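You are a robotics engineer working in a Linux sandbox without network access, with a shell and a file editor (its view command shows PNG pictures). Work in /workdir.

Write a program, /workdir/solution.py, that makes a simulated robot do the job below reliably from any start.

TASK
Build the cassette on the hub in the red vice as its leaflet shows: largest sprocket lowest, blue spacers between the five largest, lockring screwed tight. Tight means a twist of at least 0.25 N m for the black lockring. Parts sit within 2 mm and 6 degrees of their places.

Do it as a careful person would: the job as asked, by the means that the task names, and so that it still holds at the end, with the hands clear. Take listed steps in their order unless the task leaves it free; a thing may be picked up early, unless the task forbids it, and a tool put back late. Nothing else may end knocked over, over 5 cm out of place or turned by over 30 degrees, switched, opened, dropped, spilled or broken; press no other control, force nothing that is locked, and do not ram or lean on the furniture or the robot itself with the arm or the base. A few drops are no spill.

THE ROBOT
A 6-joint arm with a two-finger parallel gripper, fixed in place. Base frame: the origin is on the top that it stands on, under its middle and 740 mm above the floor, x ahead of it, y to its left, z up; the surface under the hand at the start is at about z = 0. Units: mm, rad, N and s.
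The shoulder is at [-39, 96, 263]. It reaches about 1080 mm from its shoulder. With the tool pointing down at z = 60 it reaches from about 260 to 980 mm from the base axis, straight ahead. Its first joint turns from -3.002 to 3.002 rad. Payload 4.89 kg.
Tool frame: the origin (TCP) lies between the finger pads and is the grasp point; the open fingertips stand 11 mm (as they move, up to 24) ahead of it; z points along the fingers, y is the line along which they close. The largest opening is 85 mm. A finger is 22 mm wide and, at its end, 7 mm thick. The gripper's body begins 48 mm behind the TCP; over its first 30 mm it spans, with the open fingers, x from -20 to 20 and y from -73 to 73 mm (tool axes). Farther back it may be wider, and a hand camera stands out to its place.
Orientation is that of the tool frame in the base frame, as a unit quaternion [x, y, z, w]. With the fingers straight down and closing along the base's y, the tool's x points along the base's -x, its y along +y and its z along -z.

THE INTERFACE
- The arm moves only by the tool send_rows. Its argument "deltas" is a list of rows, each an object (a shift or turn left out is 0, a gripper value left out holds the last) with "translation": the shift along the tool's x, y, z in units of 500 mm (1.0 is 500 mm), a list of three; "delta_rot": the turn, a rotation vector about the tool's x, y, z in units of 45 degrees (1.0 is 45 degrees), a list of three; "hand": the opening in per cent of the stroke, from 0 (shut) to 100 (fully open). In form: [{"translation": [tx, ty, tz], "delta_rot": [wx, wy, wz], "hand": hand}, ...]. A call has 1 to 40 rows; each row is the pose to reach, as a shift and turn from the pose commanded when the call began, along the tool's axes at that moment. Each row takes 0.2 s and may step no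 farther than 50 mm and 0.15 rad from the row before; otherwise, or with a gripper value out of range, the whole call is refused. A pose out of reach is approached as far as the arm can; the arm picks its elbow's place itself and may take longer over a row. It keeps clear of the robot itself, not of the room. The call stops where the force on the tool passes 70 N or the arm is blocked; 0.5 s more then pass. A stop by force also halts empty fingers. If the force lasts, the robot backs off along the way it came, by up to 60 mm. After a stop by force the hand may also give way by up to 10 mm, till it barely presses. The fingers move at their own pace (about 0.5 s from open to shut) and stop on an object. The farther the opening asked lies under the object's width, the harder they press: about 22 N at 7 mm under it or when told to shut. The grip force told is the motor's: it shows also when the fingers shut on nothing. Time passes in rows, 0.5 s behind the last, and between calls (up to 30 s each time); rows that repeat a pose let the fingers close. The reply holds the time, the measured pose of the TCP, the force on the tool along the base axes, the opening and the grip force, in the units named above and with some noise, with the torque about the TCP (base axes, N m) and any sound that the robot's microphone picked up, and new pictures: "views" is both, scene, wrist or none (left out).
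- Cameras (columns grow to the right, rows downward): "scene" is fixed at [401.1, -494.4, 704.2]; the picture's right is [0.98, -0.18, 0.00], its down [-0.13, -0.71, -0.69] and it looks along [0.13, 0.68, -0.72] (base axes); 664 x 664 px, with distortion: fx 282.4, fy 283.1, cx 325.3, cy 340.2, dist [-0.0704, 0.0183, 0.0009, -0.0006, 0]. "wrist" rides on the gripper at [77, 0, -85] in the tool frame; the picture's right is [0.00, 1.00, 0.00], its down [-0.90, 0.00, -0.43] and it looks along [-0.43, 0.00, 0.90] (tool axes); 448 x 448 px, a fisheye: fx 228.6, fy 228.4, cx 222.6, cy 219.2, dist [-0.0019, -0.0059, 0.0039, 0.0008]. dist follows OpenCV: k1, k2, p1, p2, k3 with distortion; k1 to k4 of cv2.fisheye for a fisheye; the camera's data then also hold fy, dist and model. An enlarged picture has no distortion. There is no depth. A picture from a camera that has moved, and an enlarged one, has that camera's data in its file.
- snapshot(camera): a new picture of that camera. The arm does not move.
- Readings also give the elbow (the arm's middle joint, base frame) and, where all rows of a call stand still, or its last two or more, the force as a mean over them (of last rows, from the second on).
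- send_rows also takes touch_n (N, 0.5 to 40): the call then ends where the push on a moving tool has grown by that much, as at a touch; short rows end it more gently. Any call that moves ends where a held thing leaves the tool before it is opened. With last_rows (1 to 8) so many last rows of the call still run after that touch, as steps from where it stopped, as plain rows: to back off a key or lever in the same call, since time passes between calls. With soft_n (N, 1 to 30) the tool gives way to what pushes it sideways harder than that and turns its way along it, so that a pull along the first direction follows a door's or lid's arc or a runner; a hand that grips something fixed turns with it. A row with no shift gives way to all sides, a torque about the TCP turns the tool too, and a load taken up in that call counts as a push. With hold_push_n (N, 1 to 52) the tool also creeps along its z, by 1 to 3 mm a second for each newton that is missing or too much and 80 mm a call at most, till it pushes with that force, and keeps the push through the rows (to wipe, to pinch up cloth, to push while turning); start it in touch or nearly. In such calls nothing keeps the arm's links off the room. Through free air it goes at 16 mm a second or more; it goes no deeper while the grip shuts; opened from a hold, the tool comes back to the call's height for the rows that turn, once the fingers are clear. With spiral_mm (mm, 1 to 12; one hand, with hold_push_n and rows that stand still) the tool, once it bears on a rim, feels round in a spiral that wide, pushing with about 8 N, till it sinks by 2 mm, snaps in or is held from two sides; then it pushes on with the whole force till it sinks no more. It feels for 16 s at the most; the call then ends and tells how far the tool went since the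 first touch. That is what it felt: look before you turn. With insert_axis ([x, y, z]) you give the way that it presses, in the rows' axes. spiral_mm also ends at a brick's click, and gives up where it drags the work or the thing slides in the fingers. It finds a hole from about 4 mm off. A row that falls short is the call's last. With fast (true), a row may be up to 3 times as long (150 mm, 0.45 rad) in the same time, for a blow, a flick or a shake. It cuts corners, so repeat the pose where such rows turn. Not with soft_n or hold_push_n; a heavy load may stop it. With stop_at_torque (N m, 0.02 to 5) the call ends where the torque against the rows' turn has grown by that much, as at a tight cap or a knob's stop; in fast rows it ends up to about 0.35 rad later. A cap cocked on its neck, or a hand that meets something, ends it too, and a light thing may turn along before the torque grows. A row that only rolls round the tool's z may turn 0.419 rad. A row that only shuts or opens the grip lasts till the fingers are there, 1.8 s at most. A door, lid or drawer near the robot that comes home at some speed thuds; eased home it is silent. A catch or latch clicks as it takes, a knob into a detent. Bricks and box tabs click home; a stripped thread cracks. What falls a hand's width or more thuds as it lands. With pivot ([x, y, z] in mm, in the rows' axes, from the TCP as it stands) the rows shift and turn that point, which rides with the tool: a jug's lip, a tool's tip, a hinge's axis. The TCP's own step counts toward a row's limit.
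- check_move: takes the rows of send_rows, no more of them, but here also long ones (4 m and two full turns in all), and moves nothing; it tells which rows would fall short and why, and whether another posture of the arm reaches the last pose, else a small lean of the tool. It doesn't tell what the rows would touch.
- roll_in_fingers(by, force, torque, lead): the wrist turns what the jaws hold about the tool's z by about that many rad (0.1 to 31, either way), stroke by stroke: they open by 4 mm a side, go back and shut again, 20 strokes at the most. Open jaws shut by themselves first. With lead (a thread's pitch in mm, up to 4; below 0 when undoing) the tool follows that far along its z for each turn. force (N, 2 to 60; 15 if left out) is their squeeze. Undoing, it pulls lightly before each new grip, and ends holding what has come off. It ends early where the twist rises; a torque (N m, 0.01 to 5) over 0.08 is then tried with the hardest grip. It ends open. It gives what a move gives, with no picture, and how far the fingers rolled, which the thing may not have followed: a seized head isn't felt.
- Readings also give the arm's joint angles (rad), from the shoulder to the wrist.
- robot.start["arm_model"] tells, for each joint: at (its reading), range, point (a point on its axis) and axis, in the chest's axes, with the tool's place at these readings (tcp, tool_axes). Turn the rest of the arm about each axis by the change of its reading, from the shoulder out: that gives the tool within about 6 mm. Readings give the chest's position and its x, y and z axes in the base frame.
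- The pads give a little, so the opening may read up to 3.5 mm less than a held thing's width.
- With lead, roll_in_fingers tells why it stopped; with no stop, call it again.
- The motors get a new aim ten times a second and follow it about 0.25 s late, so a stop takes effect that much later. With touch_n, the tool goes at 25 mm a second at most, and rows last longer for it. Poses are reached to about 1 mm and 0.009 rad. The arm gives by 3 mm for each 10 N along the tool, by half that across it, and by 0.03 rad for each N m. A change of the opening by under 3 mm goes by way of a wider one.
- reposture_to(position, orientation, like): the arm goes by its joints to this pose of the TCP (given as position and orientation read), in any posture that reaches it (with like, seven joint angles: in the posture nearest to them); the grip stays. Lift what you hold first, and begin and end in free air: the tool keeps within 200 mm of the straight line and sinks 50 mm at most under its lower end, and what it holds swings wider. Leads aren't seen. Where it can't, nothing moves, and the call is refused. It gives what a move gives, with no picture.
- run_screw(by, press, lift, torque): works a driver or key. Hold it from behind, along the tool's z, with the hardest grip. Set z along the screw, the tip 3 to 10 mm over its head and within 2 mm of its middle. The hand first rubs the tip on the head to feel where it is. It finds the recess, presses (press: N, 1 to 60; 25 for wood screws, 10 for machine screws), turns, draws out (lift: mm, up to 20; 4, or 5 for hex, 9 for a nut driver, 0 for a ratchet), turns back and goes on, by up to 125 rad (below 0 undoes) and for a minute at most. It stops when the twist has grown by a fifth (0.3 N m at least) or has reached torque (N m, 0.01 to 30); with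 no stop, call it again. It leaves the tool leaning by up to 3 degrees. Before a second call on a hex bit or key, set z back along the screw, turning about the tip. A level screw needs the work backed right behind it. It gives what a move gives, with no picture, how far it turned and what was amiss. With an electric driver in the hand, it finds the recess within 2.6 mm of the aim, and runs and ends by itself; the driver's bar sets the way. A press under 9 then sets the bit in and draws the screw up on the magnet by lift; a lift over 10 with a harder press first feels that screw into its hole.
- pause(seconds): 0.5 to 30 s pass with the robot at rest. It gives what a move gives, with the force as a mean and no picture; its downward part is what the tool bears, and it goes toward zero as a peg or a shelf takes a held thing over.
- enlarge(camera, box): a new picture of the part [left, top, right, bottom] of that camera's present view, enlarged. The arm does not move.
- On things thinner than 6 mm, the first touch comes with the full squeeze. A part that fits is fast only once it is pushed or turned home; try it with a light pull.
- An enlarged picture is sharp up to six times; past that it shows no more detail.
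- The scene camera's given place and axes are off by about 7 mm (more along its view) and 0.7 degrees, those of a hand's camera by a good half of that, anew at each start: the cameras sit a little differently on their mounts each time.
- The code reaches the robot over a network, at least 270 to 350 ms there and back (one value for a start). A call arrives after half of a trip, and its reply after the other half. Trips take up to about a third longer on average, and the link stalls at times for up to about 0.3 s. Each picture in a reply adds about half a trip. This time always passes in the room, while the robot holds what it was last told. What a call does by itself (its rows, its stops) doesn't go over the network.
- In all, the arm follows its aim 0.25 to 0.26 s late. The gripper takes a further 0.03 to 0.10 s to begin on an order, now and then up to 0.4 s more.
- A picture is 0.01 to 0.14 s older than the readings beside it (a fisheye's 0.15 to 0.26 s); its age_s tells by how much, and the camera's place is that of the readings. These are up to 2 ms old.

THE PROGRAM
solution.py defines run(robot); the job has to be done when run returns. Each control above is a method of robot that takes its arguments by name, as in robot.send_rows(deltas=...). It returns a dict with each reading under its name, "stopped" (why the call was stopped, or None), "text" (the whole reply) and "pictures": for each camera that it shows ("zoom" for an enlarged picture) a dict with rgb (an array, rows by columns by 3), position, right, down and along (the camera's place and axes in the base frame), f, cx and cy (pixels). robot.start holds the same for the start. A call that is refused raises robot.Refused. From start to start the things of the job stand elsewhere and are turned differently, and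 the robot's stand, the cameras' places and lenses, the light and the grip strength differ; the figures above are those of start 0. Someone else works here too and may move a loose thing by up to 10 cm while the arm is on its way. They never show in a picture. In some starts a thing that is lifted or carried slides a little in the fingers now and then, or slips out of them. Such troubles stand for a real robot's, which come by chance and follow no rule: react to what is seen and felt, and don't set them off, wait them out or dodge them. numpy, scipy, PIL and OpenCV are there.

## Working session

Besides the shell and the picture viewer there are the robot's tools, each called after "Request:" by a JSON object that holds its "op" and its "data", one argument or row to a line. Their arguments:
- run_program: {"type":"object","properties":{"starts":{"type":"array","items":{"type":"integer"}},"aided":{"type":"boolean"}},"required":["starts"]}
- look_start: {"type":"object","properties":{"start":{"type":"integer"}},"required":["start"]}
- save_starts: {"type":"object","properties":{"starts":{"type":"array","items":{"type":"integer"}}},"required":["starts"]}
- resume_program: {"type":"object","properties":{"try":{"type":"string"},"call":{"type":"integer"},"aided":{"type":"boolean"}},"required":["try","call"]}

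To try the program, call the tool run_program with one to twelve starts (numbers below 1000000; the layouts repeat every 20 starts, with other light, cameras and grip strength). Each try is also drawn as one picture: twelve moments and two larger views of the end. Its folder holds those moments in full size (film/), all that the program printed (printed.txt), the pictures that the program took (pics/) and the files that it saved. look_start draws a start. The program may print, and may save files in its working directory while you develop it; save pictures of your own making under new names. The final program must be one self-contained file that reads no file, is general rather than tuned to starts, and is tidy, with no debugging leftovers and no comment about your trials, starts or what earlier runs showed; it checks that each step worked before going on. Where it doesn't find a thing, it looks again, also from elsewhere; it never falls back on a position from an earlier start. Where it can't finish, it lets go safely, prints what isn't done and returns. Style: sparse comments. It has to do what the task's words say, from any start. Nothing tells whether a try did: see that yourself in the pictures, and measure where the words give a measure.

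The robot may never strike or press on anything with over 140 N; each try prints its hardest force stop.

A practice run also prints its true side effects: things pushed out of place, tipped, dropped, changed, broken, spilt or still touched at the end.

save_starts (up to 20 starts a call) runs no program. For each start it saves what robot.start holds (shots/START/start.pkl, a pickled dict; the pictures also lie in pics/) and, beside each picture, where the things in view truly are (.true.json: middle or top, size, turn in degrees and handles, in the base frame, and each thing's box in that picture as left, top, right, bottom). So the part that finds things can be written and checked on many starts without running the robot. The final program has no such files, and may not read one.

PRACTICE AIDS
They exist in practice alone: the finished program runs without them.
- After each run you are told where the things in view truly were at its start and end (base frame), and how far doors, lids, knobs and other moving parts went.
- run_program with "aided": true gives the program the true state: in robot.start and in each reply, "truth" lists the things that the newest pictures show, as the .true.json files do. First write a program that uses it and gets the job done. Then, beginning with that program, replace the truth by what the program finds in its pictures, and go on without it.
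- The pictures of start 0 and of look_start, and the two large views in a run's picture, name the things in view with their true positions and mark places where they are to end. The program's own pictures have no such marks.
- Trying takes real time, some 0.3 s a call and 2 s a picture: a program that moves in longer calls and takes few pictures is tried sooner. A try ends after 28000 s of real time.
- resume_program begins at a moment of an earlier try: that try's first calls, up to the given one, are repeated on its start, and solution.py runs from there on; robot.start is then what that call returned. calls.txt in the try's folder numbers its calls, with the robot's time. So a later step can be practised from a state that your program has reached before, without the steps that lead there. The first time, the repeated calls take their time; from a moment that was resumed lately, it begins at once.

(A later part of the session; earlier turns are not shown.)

```bash
cd /workdir && cat src/a_vision.py
```

```text
"""Builds the seven-speed cassette on the hub in the red vice. Units: mm, rad, N."""
import math
from dataclasses import dataclass

import cv2
import numpy as np
from scipy import ndimage as ndi
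from scipy.optimize import least_squares
from scipy.spatial.transform import Rotation as Rot

UP = np.array([0.0, 0.0, 1.0])
DOWN = np.diag([-1.0, 1.0, -1.0])
SPLINE = math.tau / 9

# The hub, with heights from the top of its splines.
HUB_HEIGHT, SEAT, AXLE_TOP = 147.0, -29.4, 13.0
RAIL_TOP = 13.6
VICE = [(0, 41, 34, 12), (0, 24, 26, 42), (40, 33, 12, 34)]  # bolts, jaws and handle: middle's y, half sizes, height
THREAD_PITCH, LOCKRING_HOME = 1.05, 8.8
TOOTH = [1.0, 0.96, 0.6, 0.12, -0.69, -1.42, -2.08, -2.6, -3.12, -3.52, -3.68, -3.83, -3.9]
BENCH_TINT = np.array([-0.115, -0.12])


def wrap(angle, period=math.tau):
    return (angle + period / 2) % period - period / 2


def turn(axis, angle):
    return Rot.from_euler(axis, angle).as_matrix()


def heading(angle):
    return np.array([math.cos(angle), math.sin(angle), 0.0])


def azimuth(v):
    return math.atan2(v[1], v[0])


def apart(a, b):
    return math.hypot(a[0] - b[0], a[1] - b[1])


@dataclass
class Pose:
    p: np.ndarray
    R: np.ndarray

    def __mul__(self, other):
        return Pose(self.p + self.R @ other.p, self.R @ other.R)

    def inverse(self):
        return Pose(-self.R.T @ self.p, self.R.T)

    def shifted(self, by):
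        return Pose(self.p + by, self.R)

    def nudged(self, x):
        return Pose(self.p + x[:3], Rot.from_rotvec(x[3:6]).as_matrix() @ self.R)

    @property
    def yaw(self):
        return azimuth(self.R[:, 1]) - math.pi / 2

    @property
    def tilt(self):
        return math.acos(min(1.0, abs(self.R[2, 2])))

    @property
    def tilted(self):
        return self.tilt > 0.07

    @property
    def normal(self):
        return self.R[:, 2] if self.tilted else UP


def level(p, yaw=0.0):
    return Pose(np.array(p, float), turn('z', yaw))


def hand_down(p, yaw):
    return Pose(np.array(p, float), turn('z', yaw) @ DOWN)


# ---------------------------------------------------------------- shapes
# An outline has a row per point: place, tangent, and the depth of the wall whose foot is seen instead.

def outline(radius, angles, z=0.0, hole=False, wall=0.0):
    def at(t):
        r = radius(t) if callable(radius) else radius
        return np.stack([r * np.cos(t), r * np.sin(t), np.full_like(t, z)], -1)
    tangent = at(angles + 0.004) - at(angles - 0.004)
    tangent /= np.linalg.norm(tangent, axis=1, keepdims=True) * (-1 if hole else 1)
    return np.column_stack([at(angles), tangent, np.full(len(angles), wall)])


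def around(n):
    return (np.arange(n) + 0.5) * math.tau / n


def spline_outline(outer, inner, half_deg, hole=False):
    k = np.arange(9)[:, None] * 40.0
    rows = [outline(outer, np.radians(k + np.linspace(2 - half_deg, half_deg - 2, 5)).ravel(), hole=hole),
            outline(inner, np.radians(k + np.linspace(half_deg + 2, 38 - half_deg, 5)).ravel(), hole=hole)]
    for side in (-1, 1):
        radial = np.array([heading(t) for t in np.radians(k + side * half_deg).ravel()])
        for r in (0.35 * outer + 0.65 * inner, 0.65 * outer + 0.35 * inner):
            rows.append(np.column_stack([radial * r, radial * (side if hole else -side), np.zeros(9)]))
    return np.vstack(rows)


@dataclass(frozen=True, eq=False)
class Kind:
    """A kind of part; its origin is the middle of its top face."""
    name: str
    colour: str
    teeth: int
    radius: float
    bore: float
    height: float
    bite: float  # how far the fingertips reach below the top face
    edges: np.ndarray

    @property
    def width(self):
        return 2 * self.radius * (math.cos(math.pi / self.teeth) if self.teeth else 1)

    @property
    def rim(self):
        return self.edges[np.hypot(self.edges[:, 0], self.edges[:, 1]) > self.bore + 1.5]

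    @property
    def rest(self):
        return self.height + (0 if self.colour == 'black' else RAIL_TOP)


def sprocket(teeth, height, bite):
    pitch = 6.35 / math.sin(math.pi / teeth)

    def radius(t):
        return pitch + np.interp(np.abs((t * teeth / math.tau) % 1 - 0.5) * 24, np.arange(13), TOOTH)
    edges = np.vstack([outline(radius, around(teeth * 12)), spline_outline(17.42, 16.28, 12, hole=True)])
    return Kind(f'{teeth}-tooth sprocket', 'grey', teeth, pitch + 1, 16.8, height, bite, edges)


SPACER = Kind('spacer', 'blue', 0, 20.78, 17.6, 3.15, 8.0,
              np.vstack([outline(20.78, around(120), wall=3.15), outline(17.6, around(80), hole=True, wall=3.15)]))
LOCKRING = Kind('lockring', 'black', 0, 20.4, 11.1, 13.0, 8.0,
                np.vstack([outline(lambda t: 20.25 + 0.22 * np.cos(24 * t), around(168), wall=7.6),
                           outline(11.12, around(60), hole=True, wall=np.nan)]))
STACK = [sprocket(18, 1.85, 8.0), SPACER, sprocket(17, 1.85, 8.0), SPACER, sprocket(16, 1.85, 8.0), SPACER,
         sprocket(15, 1.85, 8.0), SPACER, sprocket(14, 1.85, 8.0), sprocket(13, 5.0, 8.0), sprocket(12, 5.0, 6.8)]
KINDS = list(dict.fromkeys(STACK)) + [LOCKRING]  #D
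HUB_EDGES = np.vstack([spline_outline(17.08, 16.02, 8), outline(28.9, around(90), z=-34.4)])


# ---------------------------------------------------------------- pictures

def project(pic, points):
    d = np.asarray(points, float) - pic['position']
    x, y, z = d @ pic['right'], d @ pic['down'], d @ pic['along']
    k = pic.get('dist')
    if pic.get('model') == 'fisheye':
        r = np.hypot(x, y) + 1e-12
        t = np.arctan2(r, z)
        s = t * (1 + k[0] * t ** 2 + k[1] * t ** 4 + k[2] * t ** 6 + k[3] * t ** 8) / r
        u, v = x * s, y * s
    else:
        u, v = x / np.maximum(z, 1), y / np.maximum(z, 1)
        if k is not None:
            r2 = u * u + v * v
            s = 1 + k[0] * r2 + k[1] * r2 ** 2 + k[4] * r2 ** 3
            u, v = (u * s + 2 * k[2] * u * v + k[3] * (r2 + 2 * u * u),
                    v * s + k[2] * (r2 + 2 * v * v) + 2 * k[3] * u * v)
    return np.stack([pic['cx'] + pic['f'] * u, pic['cy'] + pic.get('fy', pic['f']) * v], -1)


def seen_from(pic, camera):
    return dict(pic, position=camera.p, right=camera.R[:, 0], down=camera.R[:, 1], along=camera.R[:, 2])


def camera_of(pic):
    axes = np.array([pic['right'], pic['down'], pic['along']]).T
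    return Pose(np.array(pic['position'], float), Rot.from_matrix(axes).as_matrix())


def pixels(pic, uv):
    uv = uv.clip(-9, 9999).astype(np.float32)
    return cv2.remap(pic['rgb'].astype(np.float32), uv[..., 0], uv[..., 1], cv2.INTER_LINEAR,
                     borderMode=cv2.BORDER_REPLICATE)


def in_view(pic, uv, margin=0):
    h, w = pic['rgb'].shape[:2]
    return (uv.min(-1) > margin) & (uv[..., 0] < w - 1 - margin) & (uv[..., 1] < h - 1 - margin)


def sample(pic, points):
    uv = project(pic, points)
    d = points - pic['position']
    return pixels(pic, uv), in_view(pic, uv) & (d @ pic['along'] > 0.5 * np.linalg.norm(d, axis=-1))


def grid(plane, half, step):
    g = np.arange(-round(half / step), round(half / step) + 1) * step
    return plane.p + g[None, :, None] * plane.R[:, 0] + g[:, None, None] * plane.R[:, 1]


def disc(radius):
    return cv2.getStructuringElement(cv2.MORPH_ELLIPSE, (2 * radius + 1, 2 * radius + 1))


def chroma(rgb):
    log = np.log(rgb + 6.0)
    return log[..., [0, 2]] - log[..., [1]]


def white_point(rgb, ok):
    """The camera's colour cast, taken from the green bench."""
    c = chroma(rgb)
    bench = ok & (c[..., 0] < -0.04) & (c.sum(-1) < -0.13) & (rgb[..., 1] > 40)
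    return np.median(c[bench], axis=0) - BENCH_TINT if bench.sum() > 200 else np.zeros(2)


def colours(rgb, ok, white):
    """How much each pixel looks like each material, from 0 to 1."""
    def ramp(x, zero, one):
        return np.clip((x - zero) / (one - zero), 0, 1)
    a, b = np.moveaxis(chroma(rgb) - white, -1, 0)
    green, warm, light = -(a + b) / 2, (a - b) / 2, rgb.mean(-1)
    bench = (green > 0.06) & (np.abs(warm) < 0.09)
    wood = (a > 0.1) & (b < -0.75 * a)
    ground = ok & (bench | wood)
    light = light / (np.median(light[ground]) if ground.sum() > 50 else 110.0)
    plain = ramp(np.abs(warm), 0.14, 0.08)
    maps = dict(bench=bench, wood=wood, red=(a > 0.22) & (b > -0.42 * a),
                grey=plain * ramp(green, 0.085, 0.04) * ramp(light, 0.55, 0.75),
                paper=plain * ramp(green, 0.085, 0.04) * ramp(light, 1.0, 1.2),
                blue=ramp(-warm, 0.03, 0.13),
                black=plain * ramp(green, 0.11, 0.06) * ramp(light, 1.5, 0.65))
    return {name: (m * ok).astype(np.float32) for name, m in maps.items()}


def polar(radius, step):
    n = int(radius / step)
    y, x = np.mgrid[-n:n + 1, -n:n + 1] * step
    return np.hypot(x, y), np.arctan2(y, x)


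def correlate(image, kernel):
    return cv2.filter2D(image.astype(np.float32), -1, kernel.astype(np.float32), borderType=cv2.BORDER_CONSTANT)


def band_mean(image, step, inner, outer):
    r, _ = polar(outer, step)
    band = (r >= inner) & (r <= outer)
    return correlate(image, band / band.sum())


def teeth_score(image, step, kind):
    """How much of the pattern round each point repeats as often as this sprocket's teeth."""
    r, t = polar(kind.radius, step)
    band = np.clip(2 - abs(r - kind.radius + 2.5), 0, 1)
    band /= band.sum()
    wave = band * np.exp(1j * kind.teeth * t)
    wave -= band * wave.sum()
    power = (correlate(image, wave.real) ** 2 + correlate(image, wave.imag) ** 2).sum(-1)
    spread = correlate((image ** 2).sum(-1), band) - (correlate(image, band) ** 2).sum(-1)
    return np.sqrt(2 * power / (spread.clip(0) + 0.15))


def circle_score(image, step, radius):
    """How well the edges at this distance from each point run round it."""
    image = cv2.GaussianBlur(image, (0, 0), 0.6 / step)
    slope = (cv2.Sobel(image, -1, 1, 0) + 1j * cv2.Sobel(image, -1, 0, 1)) / (8 * step)
    run = (slope ** 2).sum(-1) / ((abs(slope) ** 2).sum(-1) + 0.03)
    r, t = polar(radius + 2, step)
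    band = np.exp(-0.5 * ((r - radius) / 0.6) ** 2)
    band /= band.sum()
    return correlate(run.real, band * np.cos(2 * t)) + correlate(run.imag, band * np.sin(2 * t))


def part_score(rgb, maps, step, kind):
    """Near 1 where a part of this kind lies centred."""
    image = np.sqrt(rgb + 4)
    if kind.teeth:
        return teeth_score(image, step, kind)
    like = maps[kind.colour]
    ring = (band_mean(like, step, kind.bore + 0.5, kind.radius - 0.5)
            - 0.6 * band_mean(like, step, kind.radius + 1.5, kind.radius + 7)
            - 0.3 * band_mean(like, step, 0.3 * kind.bore, kind.bore - 2.5))
    circles = np.minimum(circle_score(image, step, kind.radius), circle_score(image, step, kind.bore))
    return np.sqrt(ring.clip(0) * circles.clip(0.05))


def peaks(score, points, spacing, floor, count):
    score, found = score.copy(), []
    while len(found) < count and score.max() > floor:
        at = points[np.unravel_index(score.argmax(), score.shape)]
        found.append((float(score.max()), at))
        score[np.linalg.norm(points - at, axis=-1) < spacing] = floor
    return found


def vice_guesses(pic):
    """Red things on the bench, the ones between wooden trays first."""
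    points = grid(level([0, 0, 15]), 1000, 4)
    rgb, ok = sample(pic, points)
    r = np.hypot(points[..., 0], points[..., 1])
    ok &= (r > 250) & (r < 1000)
    c = colours(rgb, ok, white_point(rgb, ok))
    red, bench, wood = (cv2.blur(c[m], (n, n)) for m, n in (('red', 21), ('bench', 51), ('wood', 91)))
    found = []
    for score, at in peaks(np.sqrt(red.clip(0)) * bench * (0.02 + wood), points, 120, 2e-3, 3):
        near = (c['red'] > 0) & (np.linalg.norm(points - at, axis=-1) < 80)
        found.append((score, points[near].mean(0)))
    return found


def hub_top(pic, near, search):
    """The black body inside its bright flange."""
    points = grid(level(near), search + 22, 0.5)
    rgb, ok = sample(pic, points)
    light = np.log(rgb.mean(-1) + 5)
    contrast = np.minimum(band_mean(light, 0.5, 17.5, 21), band_mean(light, 0.5, 0, 5))
    contrast = (contrast - band_mean(light, 0.5, 10, 15.5)) * (band_mean(ok.astype(np.float32), 0.5, 0, 21) > 0.99)
    found = peaks(contrast, points, 30, 0.3, 1)
    return found[0][1] if found else None


def vice_angle(pic, hub, white):
    """The direction of the vice's base plate, to a quarter turn."""
    points = grid(level([hub[0], hub[1], 5]), 70, 0.5)
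    red = cv2.morphologyEx(colours(*sample(pic, points), white)['red'], cv2.MORPH_OPEN, disc(2)) > 0
    if red.sum() < 400:
        return None
    return math.radians(cv2.minAreaRect(points[red][:, :2].astype(np.float32))[2])


# ---------------------------------------------------------------- outline fitting

def placed(edges, pose):
    return edges[:, :3] @ pose.R.T + pose.p


def find_edges(pic, edges, pose, reach):
    """The outline's points in view, the picture's edges nearest to them, and the edges' normals."""
    edges = edges.copy()
    eye = pose.R.T @ (pic['position'] - pose.p) - edges[:, :3]
    facing = eye[:, 0] * edges[:, 4] - eye[:, 1] * edges[:, 3] > 0
    edges[facing, 2] -= edges[facing, 6]
    edges = edges[np.isfinite(edges[:, 2])]
    points = placed(edges, pose)
    uv = project(pic, points)
    t = project(pic, points + 0.1 * edges[:, 3:6] @ pose.R.T) - uv
    normal = np.stack([t[:, 1], -t[:, 0]], -1) / np.linalg.norm(t, axis=1, keepdims=True).clip(1e-9)
    s = np.arange(-reach - 3, reach + 3.1, 0.5)
    slope = ndi.gaussian_filter1d(np.sqrt(pixels(pic, uv[:, None] + normal[:, None] * s[:, None]) + 4), 1.6, 1, 1)
    light = slope.mean(-1)
    strength = np.sqrt(light ** 2 + 3 * ((slope - light[..., None]) ** 2).sum(-1))
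    peak = strength * (strength >= ndi.maximum_filter1d(strength, 3, 1)) * (np.abs(s) <= reach)
    k = (peak * np.exp(-0.5 * (s / reach) ** 2)).argmax(1).clip(1, len(s) - 2)
    i = np.arange(len(k))
    a, b, c = strength[i, k - 1], strength[i, k], strength[i, k + 1]
    offset = s[k] + 0.25 * (a - c) / np.minimum(a - 2 * b + c, -1e-6)
    ok = (peak[i, k] > 0.05) & in_view(pic, uv, 3)
    return edges[ok], (uv + normal * offset[:, None])[ok], normal[ok], len(edges)


def misfit(pic, pose, match):
    edges, found, normal, _ = match
    return ((project(pic, placed(edges, pose)) - found) * normal).sum(1)


def fit(pic, edges, pose, reaches=(10, 7, 4, 3, 2), free=(0, 1, 2, 3, 4, 5)):
    """The pose that lays an outline on the picture, and the share of the outline that then lies on edges."""
    free = list(free)
    scale = np.array([1, 1, 1, 0.04, 0.04, 0.04])[free]

    def moved(x):
        step = np.zeros(6)
        step[free] = x * scale
        return pose.nudged(step)
    for reach in reaches:
        match = find_edges(pic, edges, pose, reach) if len(edges) >= 25 else [[]]
        if len(match[0]) < 25:
            return pose, 0.0
        pose = moved(least_squares(lambda x: np.r_[misfit(pic, moved(x), match), 0.05 * x], np.zeros(len(free)),
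                                   loss='cauchy', f_scale=reach / 5, max_nfev=8).x)
    return pose, float((np.abs(misfit(pic, pose, match)) < 0.8).sum() / match[3])


def tooth_phase(pic, kind, plane):
    """The turn about the plane's axis at which a sprocket has a gap or a tooth."""
    t = around(720)
    r = (kind.radius - np.linspace(0.5, 4.5, 7))[:, None, None]
    points = plane.p + r * (np.cos(t)[:, None] * plane.R[:, 0] + np.sin(t)[:, None] * plane.R[:, 1])
    wave = np.exp(1j * kind.teeth * t) @ np.sqrt(sample(pic, points)[0] + 4).mean(0)
    return np.angle((wave ** 2).sum()) / (2 * kind.teeth)


def index_sprocket(pic, kind, pose):
    """Of the turns that lay the teeth alike, the one that also fits the lugs and the printed number."""
    def score(p):
        bore = kind.edges[kind.teeth * 12:]
        lugs = (np.abs(misfit(pic, p, find_edges(pic, bore, p, 3))) < 1.2).sum() / len(bore)
        middle = (17.4 + kind.radius - 4.9) / 2
        patch = grid(p * level([0, -middle, 0]), 1.6, 0.2)
        light = np.log(sample(pic, patch)[0].mean(-1) + 5)
        return lugs + 0.5 * min(light.std(), 0.25)
    return max((pose * level([0, 0, 0], k * math.tau / kind.teeth) for k in range(kind.teeth)), key=score)


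def best(fits):
    return max(fits, key=lambda found: found[1])


def fit_sprocket(pic, kind, guess):
    phase = tooth_phase(pic, kind, guess)
    pose, quality = best(fit(pic, kind.rim, guess * level([0, 0, 0], phase + t), (14, 10, 7, 4, 3))
                         for t in (0, math.pi / kind.teeth))
    if quality < 0.3:
        return pose, 0.0
    return fit(pic, kind.edges, index_sprocket(pic, kind, pose), (3, 2))


def fit_ring(pic, kind, guess):
    starts = [fit(pic, kind.edges, guess, reaches, free)[0]
              for reaches, free in (((8, 5), (0, 1)), ((12, 8, 5), (0, 1, 2)), ((16, 12, 8, 5), (0, 1, 2, 3, 4)))]
    turns = (0.0, 0.087, 0.175) if kind is LOCKRING else (0.0,)
    return best(fit(pic, kind.edges, pose * level([0, 0, 0], t), (4, 3, 2)) for pose in starts for t in turns)


def match_part(pic, kind, plane, white, search):
    """Finds a part near a plane's origin and about level with it: its pose and how well it fits."""
    points = grid(plane, kind.radius + search + 8, 0.5)
    rgb, ok = sample(pic, points)
    score = part_score(rgb, colours(rgb, ok, white), 0.5, kind) * (np.linalg.norm(points - plane.p, axis=-1) <= search)
    found = plane, 0.0
    for _, centre in peaks(score, points, 3, 0.1, 3):
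        if found[1] < 0.7:
            found = best([found, (fit_sprocket if kind.teeth else fit_ring)(pic, kind, Pose(centre, plane.R))])
    return found


def rail_direction(pic, pose, kind, white):
    """Which way the tray's rails run under a part; None where there are none."""
    points = grid(level([pose.p[0], pose.p[1], RAIL_TOP]), kind.radius + 18, 0.5)
    rgb, ok = sample(pic, points)
    wood = cv2.erode(colours(rgb, ok, white)['wood'], disc(4)) > 0
    if wood.mean() < 0.1:
        return None
    light = cv2.GaussianBlur(np.log(rgb.mean(-1) + 5), (0, 0), 1)
    slope = cv2.Sobel(light, -1, 1, 0) + 1j * cv2.Sobel(light, -1, 0, 1)
    across = np.angle((slope[wood] ** 2).sum()) / 2
    aside = np.average((points[wood] - pose.p) @ heading(across), weights=abs(slope[wood]) ** 2 + 1e-9)
    dbg('  aside', aside)  #D
    return across + math.pi / 2 if abs(aside) < 16 else None


def calibrate(views, hub, mount):
    """The hub's pose and the camera's true mount, from (picture, tool pose, matched edges) of several views."""
    def poses(x):
        return hub.nudged(np.r_[x[:3], 0, 0, x[3]]), mount.nudged(x[4:10])

    def residuals(x):
        h, m = poses(x)
        jitter = x[10:].reshape(-1, 3)
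        rows = [misfit(seen_from(pic, (tool * m).shifted(j)), h, match) for (pic, tool, match), j in zip(views, jitter)]
        return np.concatenate(rows + [x[4:7] / 8, x[7:10] / 0.014, x[10:] / 0.3])
    scale = np.r_[1, 1, 1, 0.02, 1, 1, 1, 0.01, 0.01, 0.01, np.full(3 * len(views), 0.3)]
    x = least_squares(residuals, np.zeros(len(scale)), x_scale=scale, max_nfev=30).x
    return *poses(x), float(np.abs(x[10:]).max())
```

```bash
cd /workdir && sed -n 1,380p src/b_robot.py
```

```text
# ---------------------------------------------------------------- the arm and its camera

CAMERA_PITCH = 0.4449
MOUNT = Pose(np.array([77.0, 0.0, -84.2]), turn('y', -CAMERA_PITCH) @ turn('z', math.pi / 2))
STROKE = 85.0
NEAREST = 285.0  # any nearer to its first joint, and the arm leans back into the room behind it


class Trouble(Exception):
    """The job can't go on."""


class Mishap(Exception):
    """This attempt at a part has failed."""


def fingertips(gap):
    """How far ahead of the TCP the fingers end."""
    return math.sqrt(57.15 ** 2 - (gap / 2 - 5.4) ** 2) - 32.7


def hand_hull(gap):
    """Points round the fingers, their links, the palm and the camera's bracket, in the tool's frame."""
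    def box(x0, x1, y, *zs):
        t = np.linspace(0, 1, 25)[:, None]
        corners = np.array([[x0, -y], [x1, -y], [x1, y], [x0, y], [x0, -y]])
        ring = np.vstack([a + t * (b - a) for a, b in zip(corners, corners[1:])])
        return [np.column_stack([ring, np.full(len(ring), z)]) for z in zs]
    palm = [outline(38.0, around(36), z)[:, :3] for z in (-96, -130)]
    return np.vstack(box(-11, 11, gap / 2 + 12, 24, 0) + box(-20, 20, max(70, gap / 2 + 35), -18, -55, -90)
                     + box(-56, 100, 16, -76, -120) + palm)


def lies_low(kind, part):
    return part.tilted or part.p[2] < kind.rest - 3


def hugs_ground(kind, part):
    """Level pads ride up over so thin a plate; it has to be taken by their corners."""
    return kind.height < 3 and lies_low(kind, part) and not part.tilted


def wrist_turn(pose):
    return wrap(pose.yaw - azimuth(pose.p))


def leg(a, b, step):
    """Poses from a to b, turning the way that keeps the last joint off its stops."""
    spin = wrist_turn(b) - wrist_turn(a) + wrap(azimuth(b.p) - azimuth(a.p))
    lean = Rot.from_matrix((turn('z', spin) @ a.R).T @ b.R).as_rotvec()
    n = max(1, math.ceil(np.linalg.norm(b.p - a.p) / step), math.ceil((abs(spin) + np.linalg.norm(lean)) / 0.14))
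    return [Pose(a.p + (b.p - a.p) * t, turn('z', spin * t) @ a.R @ Rot.from_rotvec(lean * t).as_matrix())
            for t in np.arange(1, n + 1) / n]


def nearest(path, point):
    """The pose on a path that lies nearest to a point."""
    poses = [Pose(a.p + (b.p - a.p) * t, b.R) for a, b in zip(path, path[1:]) for t in np.linspace(0, 1, 21)]
    return min(poses, key=lambda pose: np.linalg.norm(pose.p - point))


class Arm:
    def __init__(self, robot):
        self.robot = robot
        self.lens = robot.start['pictures']['wrist']
        self.foot = np.array(robot.start['arm_model']['point'][0])
        self.mount = MOUNT
        self.read(robot.start)

    def read(self, reply, aim=None):
        """Takes in a reply; aim is the pose that is now commanded, where that is known."""
        self.reply = reply
        self.tool = Pose(np.array(reply['position'], float), Rot.from_quat(reply['orientation']).as_matrix())
        self.gap = reply['finger_gap']
        self.aim = aim if aim is not None and np.linalg.norm(aim.p - self.tool.p) < 7 else self.tool
        return reply

    def rows(self, poses, gap=None):
        rows = []
        for pose in poses:
            d = self.aim.inverse() * pose
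            rows.append({'translation': (d.p / 500).tolist(),
                         'delta_rot': (Rot.from_matrix(d.R).as_rotvec() / (math.pi / 4)).tolist()})
            if gap is not None:
                rows[-1]['hand'] = float(np.clip(100 * gap / STROKE, 0, 100))
        return rows

    def send(self, poses, gap=None, **options):
        start = self.aim
        reply = self.robot.send_rows(deltas=self.rows(poses, gap), **options)
        arrived = not reply['stopped'] and 'out of reach' not in reply['text']
        aim = poses[-1] if arrived and 'hold_push_n' not in options else None
        if "on the row's line" in reply['text']:
            aim = nearest([start] + poses, np.array(reply['position']))
        self.read(reply, aim)
        if not arrived: dbg('   stopped:', str(reply['stopped'])[:60], self.tool.p, reply['contact_force'])  #D
        if 'sound' in reply['text'] or 'heard' in reply['text']: dbg('   SOUND', [l for l in reply['text'].split('\n') if 'sound' in l or 'heard' in l])  #D
        return arrived

    def move(self, *targets, gap=None, step=45.0, **options):
        """Goes through the poses in turn; False if it was stopped or fell short."""
        path = []
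        for target in targets:
            path += leg(path[-1] if path else self.aim, target, step)
        return all(self.send(path[k:k + 40], gap, **options) for k in range(0, len(path), 40))

    def trimmed(self, pose):
        """The aim that brings the tool to a pose near by, allowing for how far it now lags its aim."""
        return Pose(pose.p + self.aim.p - self.tool.p, self.aim.R @ self.tool.R.T @ pose.R)

    def reaches(self, pose):
        return (apart(pose.p, self.foot) > NEAREST - 10
                and 'fall short' not in self.robot.check_move(deltas=self.rows([pose]))['text'])

    def grip(self, gap):
        self.send([self.aim] * 3, gap)

    def feel_in(self, width):
        """Presses lightly and circles till what is held sinks into its place."""
        self.send([self.aim] * 10, hold_push_n=6, spiral_mm=width, insert_axis=(-self.aim.R[2]).tolist())

    def roll(self, by, **options):
        return self.read(self.robot.roll_in_fingers(by=by, lead=math.copysign(THREAD_PITCH, by), **options))

    def picture(self, box):
        """An enlarged picture. Its camera's place is a second reading of the tool's pose, so both are blended."""
        pic = self.robot.enlarge(camera='wrist', box=[int(round(v)) for v in box])['pictures']['zoom']
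        told = camera_of(pic) * MOUNT.inverse()
        self.tool = Pose(0.6 * told.p + 0.4 * np.array(self.reply['position']), told.R)
        pic = seen_from(pic, self.tool * self.mount)
        keep(pic, self.tool)  #D
        return pic

    def look(self, centre, radius):
        rim = centre + radius * np.array([heading(t) for t in around(16)])
        uv = project(seen_from(self.lens, self.tool * self.mount), rim)
        half = float(np.clip(np.ptp(uv, axis=0).max() / 2, 32, 150))
        u, v = ((uv.max(0) + uv.min(0)) / 2).clip(half, len(self.lens['rgb']) - 1 - half)
        return self.picture([u - half, v - half, u + half, v + half])


# ---------------------------------------------------------------- the job

class Job:
    def __init__(self, robot):
        self.arm = Arm(robot)
        self.white = np.zeros(2)
        self.hub = None
        self.built = []
        self.seen = []
        self.bad_grips = []
        self.taken = None
        self.bench = grid(level([0, 0, 0]), 1200, 4)
        self.room = np.full(self.bench.shape[:2], 999.0)

    @property
    def cruise(self):
        """A height of the TCP at which anything held clears the axle."""
        return (self.hub.p[2] if self.hub else HUB_HEIGHT) + AXLE_TOP + 45

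    @property
    def stack_top(self):
        return self.hub.p[2] + SEAT + sum(kind.height for kind in self.built)

    @property
    def to_do(self):
        return (STACK + [LOCKRING])[len(self.built):]

    def overhead(self, pose):
        """A pose raised to the cruising height, where the arm needs more room from its foot."""
        out = max(NEAREST + 30 - apart(pose.p, self.arm.foot), 0) * heading(azimuth(pose.p - self.arm.foot))
        return pose.shifted(out + UP * max(self.cruise - pose.p[2], 0))

    def travel(self, target, **options):
        """Up, across and down to a pose."""
        route = [self.overhead(pose) for pose in (self.arm.aim, target) if pose.p[2] < self.cruise - 3]
        return self.arm.move(*route, target, **options)

    def hover(self, camera_place, yaw, pitch=0.0, roll=0.0):
        R = hand_down(camera_place, yaw).R @ turn('y', pitch) @ turn('x', roll)
        return Pose(camera_place - R @ self.arm.mount.p, R)

    # ------------------------------------------------------------ finding the hub

    def vice_places(self):
        arm = self.arm
        guesses = [g for pic in arm.robot.start['pictures'].values() for g in vice_guesses(pic)]
        yield from (at for _, at in sorted(guesses, key=lambda g: -g[0])[:4])
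        for side in (0.0, 0.7, -0.7):
            yaw = 0.4 + side
            self.travel(hand_down(450 * heading(yaw) + 420 * UP, yaw))
            pic = arm.robot.snapshot(camera='wrist')['pictures']['wrist']
            yield from (at for _, at in vice_guesses(pic)[:2])

    def find_hub(self):
        arm = self.arm
        for guess in self.vice_places():
            top = np.array([guess[0], guess[1], HUB_HEIGHT])
            high = self.hover(top + 290 * UP, azimuth(top))
            if not arm.reaches(high) or not self.travel(high, gap=STROKE):
                continue
            pic = arm.look(top, 110)
            self.white = white_point(*sample(pic, grid(level(top - HUB_HEIGHT * UP), 200, 2)))
            top = hub_top(pic, top, 75)
            plate = None if top is None else vice_angle(pic, top, self.white)
            if plate is not None and self.measure_hub(top, plate):
                return
        raise Trouble('the hub in the red vice was not found')

    def measure_hub(self, top, plate):
        """Looks straight down on the hub with the hand in several attitudes, which also calibrates the camera."""
        arm, views = self.arm, []
        arm.mount, hub = MOUNT, level(top, plate)
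        for height, side, pitch, roll in ((190, 0, 0, 0), (190, 0, 0.7, 0), (130, 1.4, 0, 0), (200, 1.4, 0.3, 0.4),
                                          (290, 0, 0.1, 0), (130, -1.4, 0, 0), (200, -1.4, 0.3, -0.4),
                                          (150, 0, -0.1, 0)):
            pose = self.hover(hub.p + height * UP, azimuth(top) + side, pitch, roll)
            if not arm.reaches(pose) or not arm.move(pose):
                continue
            pic = arm.look(hub.p, 30 if views else 34)
            centre = hub_top(pic, hub.p, 14)
            if centre is None:
                continue
            turns = [hub.yaw] if views else plate + np.arange(5) * SPLINE / 5
            found, quality = max((fit(pic, HUB_EDGES, level(centre, t), (14, 10, 7, 5, 3, 2)) for t in turns),
                                 key=lambda r: r[1])
            dbg('hub view', found.p, deg(found.yaw), deg(found.tilt), quality)  #D
            if quality > 0.55:
                views.append((pic, arm.tool, find_edges(pic, HUB_EDGES, found, 1.5)))
                hub, arm.mount, jitter = calibrate(views, level(found.p, found.yaw), MOUNT)
                dbg('    ->', hub.p, deg(hub.yaw), arm.mount.p, deg(Rot.from_matrix(arm.mount.R @ MOUNT.R.T).as_rotvec()), jitter)  #D
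            elif not views:
                return False
        if len(views) < 5 or jitter > 1.0:
            return False
        yaw = min(hub.yaw + np.arange(9) * SPLINE, key=lambda t: abs(wrap(t - plate, math.pi / 2)))
        self.hub = level(hub.p, wrap(yaw))
        dbg('HUB', self.hub.p, deg(self.hub.yaw), 'white', self.white)  #D
        return True

    # ------------------------------------------------------------ finding the parts

    def posts(self):
        """The hub and what is on it as round posts: radius and height."""
        top = self.hub.p[2]
        heights = top + SEAT + np.cumsum([kind.height for kind in self.built])
        return [(29.5, top + SEAT - 4), (17.5, top + 0.6), (9.0, top + AXLE_TOP),
                *zip([kind.radius for kind in self.built], heights)]

    def behind_hub(self, pic, points, margin=4.0):
        """Which points the hub hides."""
        hidden = np.zeros(points.shape[:-1], bool)
        eye = pic['position'] - points
        across = self.hub.p[:2] - points[..., :2]
        for radius, height in self.posts():
            last = (height - points[..., 2]) / eye[..., 2]
            t = np.clip((across * eye[..., :2]).sum(-1) / (eye[..., :2] ** 2).sum(-1).clip(1e-6), 0, last)
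            hidden |= (last > 0.005) & (np.linalg.norm(across - t[..., None] * eye[..., :2], axis=-1) < radius + margin)
        return hidden

    def survey(self, side):
        """Notes the parts and the standing leaflets seen from high over the hub, with the hand turned aside."""
        centre = self.hub.p * [1, 1, 0]
        self.travel(hand_down(centre + 350 * UP, azimuth(centre) + side), gap=STROKE)
        points = grid(level(centre + 16 * UP), 470, 1)
        workable = np.linalg.norm((points - self.arm.foot)[..., :2], axis=-1) > NEAREST
        for box in ([20, 40, 240, 260], [208, 40, 428, 260]):
            pic = self.arm.picture(box)
            rgb, ok = sample(pic, points)
            ok &= ~self.behind_hub(pic, points)
            maps = colours(rgb, ok, self.white)
            grounded = band_mean(maps['bench'] + maps['wood'] - 0.3 * ok, 1, 30, 60) > 0
            for kind in dict.fromkeys(self.to_do):
                scores = part_score(rgb, maps, 1, kind) * (ok & workable & grounded)
                for score, place in peaks(scores, points, 20, 0.4, 6):
                    self.seen.append((kind, score, place))
            rgb, ok = sample(pic, self.bench)
            paper = colours(rgb, ok & ~self.behind_hub(pic, self.bench), self.white)['paper'] > 0.5
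            paper = cv2.morphologyEx(paper.astype(np.uint8), cv2.MORPH_CLOSE, disc(3))
            paper = cv2.morphologyEx(paper, cv2.MORPH_OPEN, disc(10))
            self.room = np.minimum(self.room, 4 * cv2.distanceTransform(1 - paper, cv2.DIST_L2, 3).clip(0, 250))
        dbg('seen', [(k.name[:2], [(int(p[0]), int(p[1])) for p in self.likely(k)[:4 if k is SPACER else 2]]) for k in dict.fromkeys(self.to_do)])  #D

    def likely(self, kind):
        """Where this part may lie, the best place first. Among dark rings, nearness to the hub counts too."""
        def doubt(sighting):
            return apart(sighting[2], self.hub.p) / (500 if kind is LOCKRING else 5000) - sighting[1]
        places = []
        for _, _, place in sorted((s for s in self.seen if s[0] is kind), key=doubt):
            if all(apart(place, other) > 20 for other in places):
                places.append(place)
        return places

    def refit(self, pic, kind, guess, search):
        """A part's pose near a close guess, and how well it fits."""
        found = fit(pic, kind.edges, guess, (8, 5, 3, 2))
        if found[1] >= (0.75 if kind.teeth else 0.6):
            return found
        pose, quality = match_part(pic, kind, guess, self.white, search)
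        if kind.teeth and quality > 0:
            # Lugs are faint against another sprocket, so a turn by whole teeth needs a clearly better fit.
            turned = (pose.inverse() * guess).yaw
            back = level([0, 0, 0], turned - wrap(turned, math.tau / kind.teeth))
            found = best([found, fit(pic, kind.edges, pose * back, (3, 2))])
            quality -= 0.06
        return best([found, (pose, quality)])

    def inspect(self, kind, place, heights, view=0):
        """A closer look from above for a part with its top near these heights: its pose and the picture, or None."""
        def hub_in_the_way(yaw):
            return -round(min(apart(place - 45 * heading(yaw), self.hub.p), 110))
        yaw = sorted((azimuth(place) + side for side in (0, 1.3, -1.3, 2.4, -2.4)), key=hub_in_the_way)[view]
        self.travel(self.overhead(hand_down(place, yaw)), gap=STROKE)
        planes = [level([place[0], place[1], z]) for z in heights]
        pic = self.arm.look(planes[0].p, kind.radius + 22)
        pose, quality = best(match_part(pic, kind, plane, self.white, 18) for plane in planes)
        if quality < 0.6:
            slopes = [Pose(planes[0].p, Rot.from_rotvec(0.5 * heading(t)).as_matrix()) for t in around(10)]
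            pose, quality = best([(pose, quality), *(match_part(pic, kind, s, self.white, 18) for s in slopes)])
        dbg(' inspect', kind.name, pose.p, deg(pose.yaw), deg(pose.tilt), quality)  #D
        return (pose, pic) if quality > 0.58 and min(heights) - 8 < pose.p[2] < max(heights) + 20 else None

    def locate(self, kind):
        for attempt, sides in enumerate([(), (0.0, 1.57), (-0.8, 0.8), (-1.57, 2.4)]):
            if sides:
                self.seen = []
            for side in sides:
                self.survey(side)
            for place in self.likely(kind)[:attempt + 1]:
                found = self.inspect(kind, place, (kind.rest, kind.height + 3), max(attempt - 1, 0))
                if found:
                    return found
        raise Trouble(f'the {kind.name} was not found')

    # ------------------------------------------------------------ picking up

    def clearance(self, tool, gap):
        """How far the hand, coming down to this pose, stays from the hub, the vice and the leaflets."""
        if apart(tool.p, self.hub.p) < 25:
            return 20.0
        hull = hand_hull(gap) @ tool.R.T + tool.p
        x, y, _ = ((hull - self.hub.p) @ self.hub.R).T
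        offs = [(np.hypot(x, y) - radius, height) for radius, height in self.posts()]
        offs += [(np.maximum(abs(x) - dx, abs(y - middle) - dy), height) for middle, dx, dy, height in VICE]
        least = min(np.maximum(off, hull[:, 2] - height).min() for off, height in offs)
        room = ndi.map_coordinates(self.room, ((hull - self.bench[0, 0])[:, 1::-1] / 4).T, order=1, mode='nearest')
        return float(min(least, (room + 0.35 * hull[:, 2].clip(0) - 4).min()))

    @staticmethod
    def grasp_pose(kind, part, yaw, lean):
        """The hand stands square to the part, but for a lean about the line along which it closes."""
        normal = part.normal
        slant = Rot.align_vectors([normal], [UP])[0].as_rotvec()
        if part.tilted and kind.height < 4:
            # Upright fingers get deeper beside a thin part whose lower edge is on the ground.
            slant *= max(0.0, 1 - 0.25 / part.tilt)
        R = Rot.from_rotvec(slant).as_matrix() @ turn('z', yaw) @ DOWN @ turn('y', lean)
        if hugs_ground(kind, part):
            tips = placed(outline(kind.radius, around(kind.teeth), -kind.bite), part)
            across = tips @ R[:, 1]
            corner = np.array([-9.5 * np.sign(R[2, 0]), 0, fingertips(kind.width)])
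            return Pose((tips[across.argmin()] + tips[across.argmax()]) / 2 - R @ corner, R)
        bite = kind.bite - 7 * abs(math.sin(lean))
        # What props up a tilted part lies under its higher half, so the fingers keep to the lower one.
        downhill = 7.5 * np.clip(R[:2, 0] @ normal[:2] / 0.07, -1, 1) * np.cross(R[:, 1], -normal)
        return Pose(part.p + downhill - normal * bite - R[:, 2] * fingertips(kind.width), R)

    def plan_grasp(self, kind, part, pic):
        """The hand's turn and lean: pads on the tips of two teeth, clear of the rails and of what stands near."""
        on_rails = not part.tilted and abs(part.p[2] - RAIL_TOP - kind.height) < 4.5
        rails = rail_direction(pic, part, kind, self.white) if on_rails else None
        if part.tilted:
            yaws = azimuth(part.normal) + np.arange(36) * math.tau / 36
        elif kind.teeth:
            gaps = part.yaw + np.arange(kind.teeth) * math.tau / kind.teeth
            yaws = np.add.outer(gaps, [math.pi / 2, -math.pi / 2]).ravel()
        else:
            yaws = (rails or 0.0) + np.arange(36) * math.tau / 36
```

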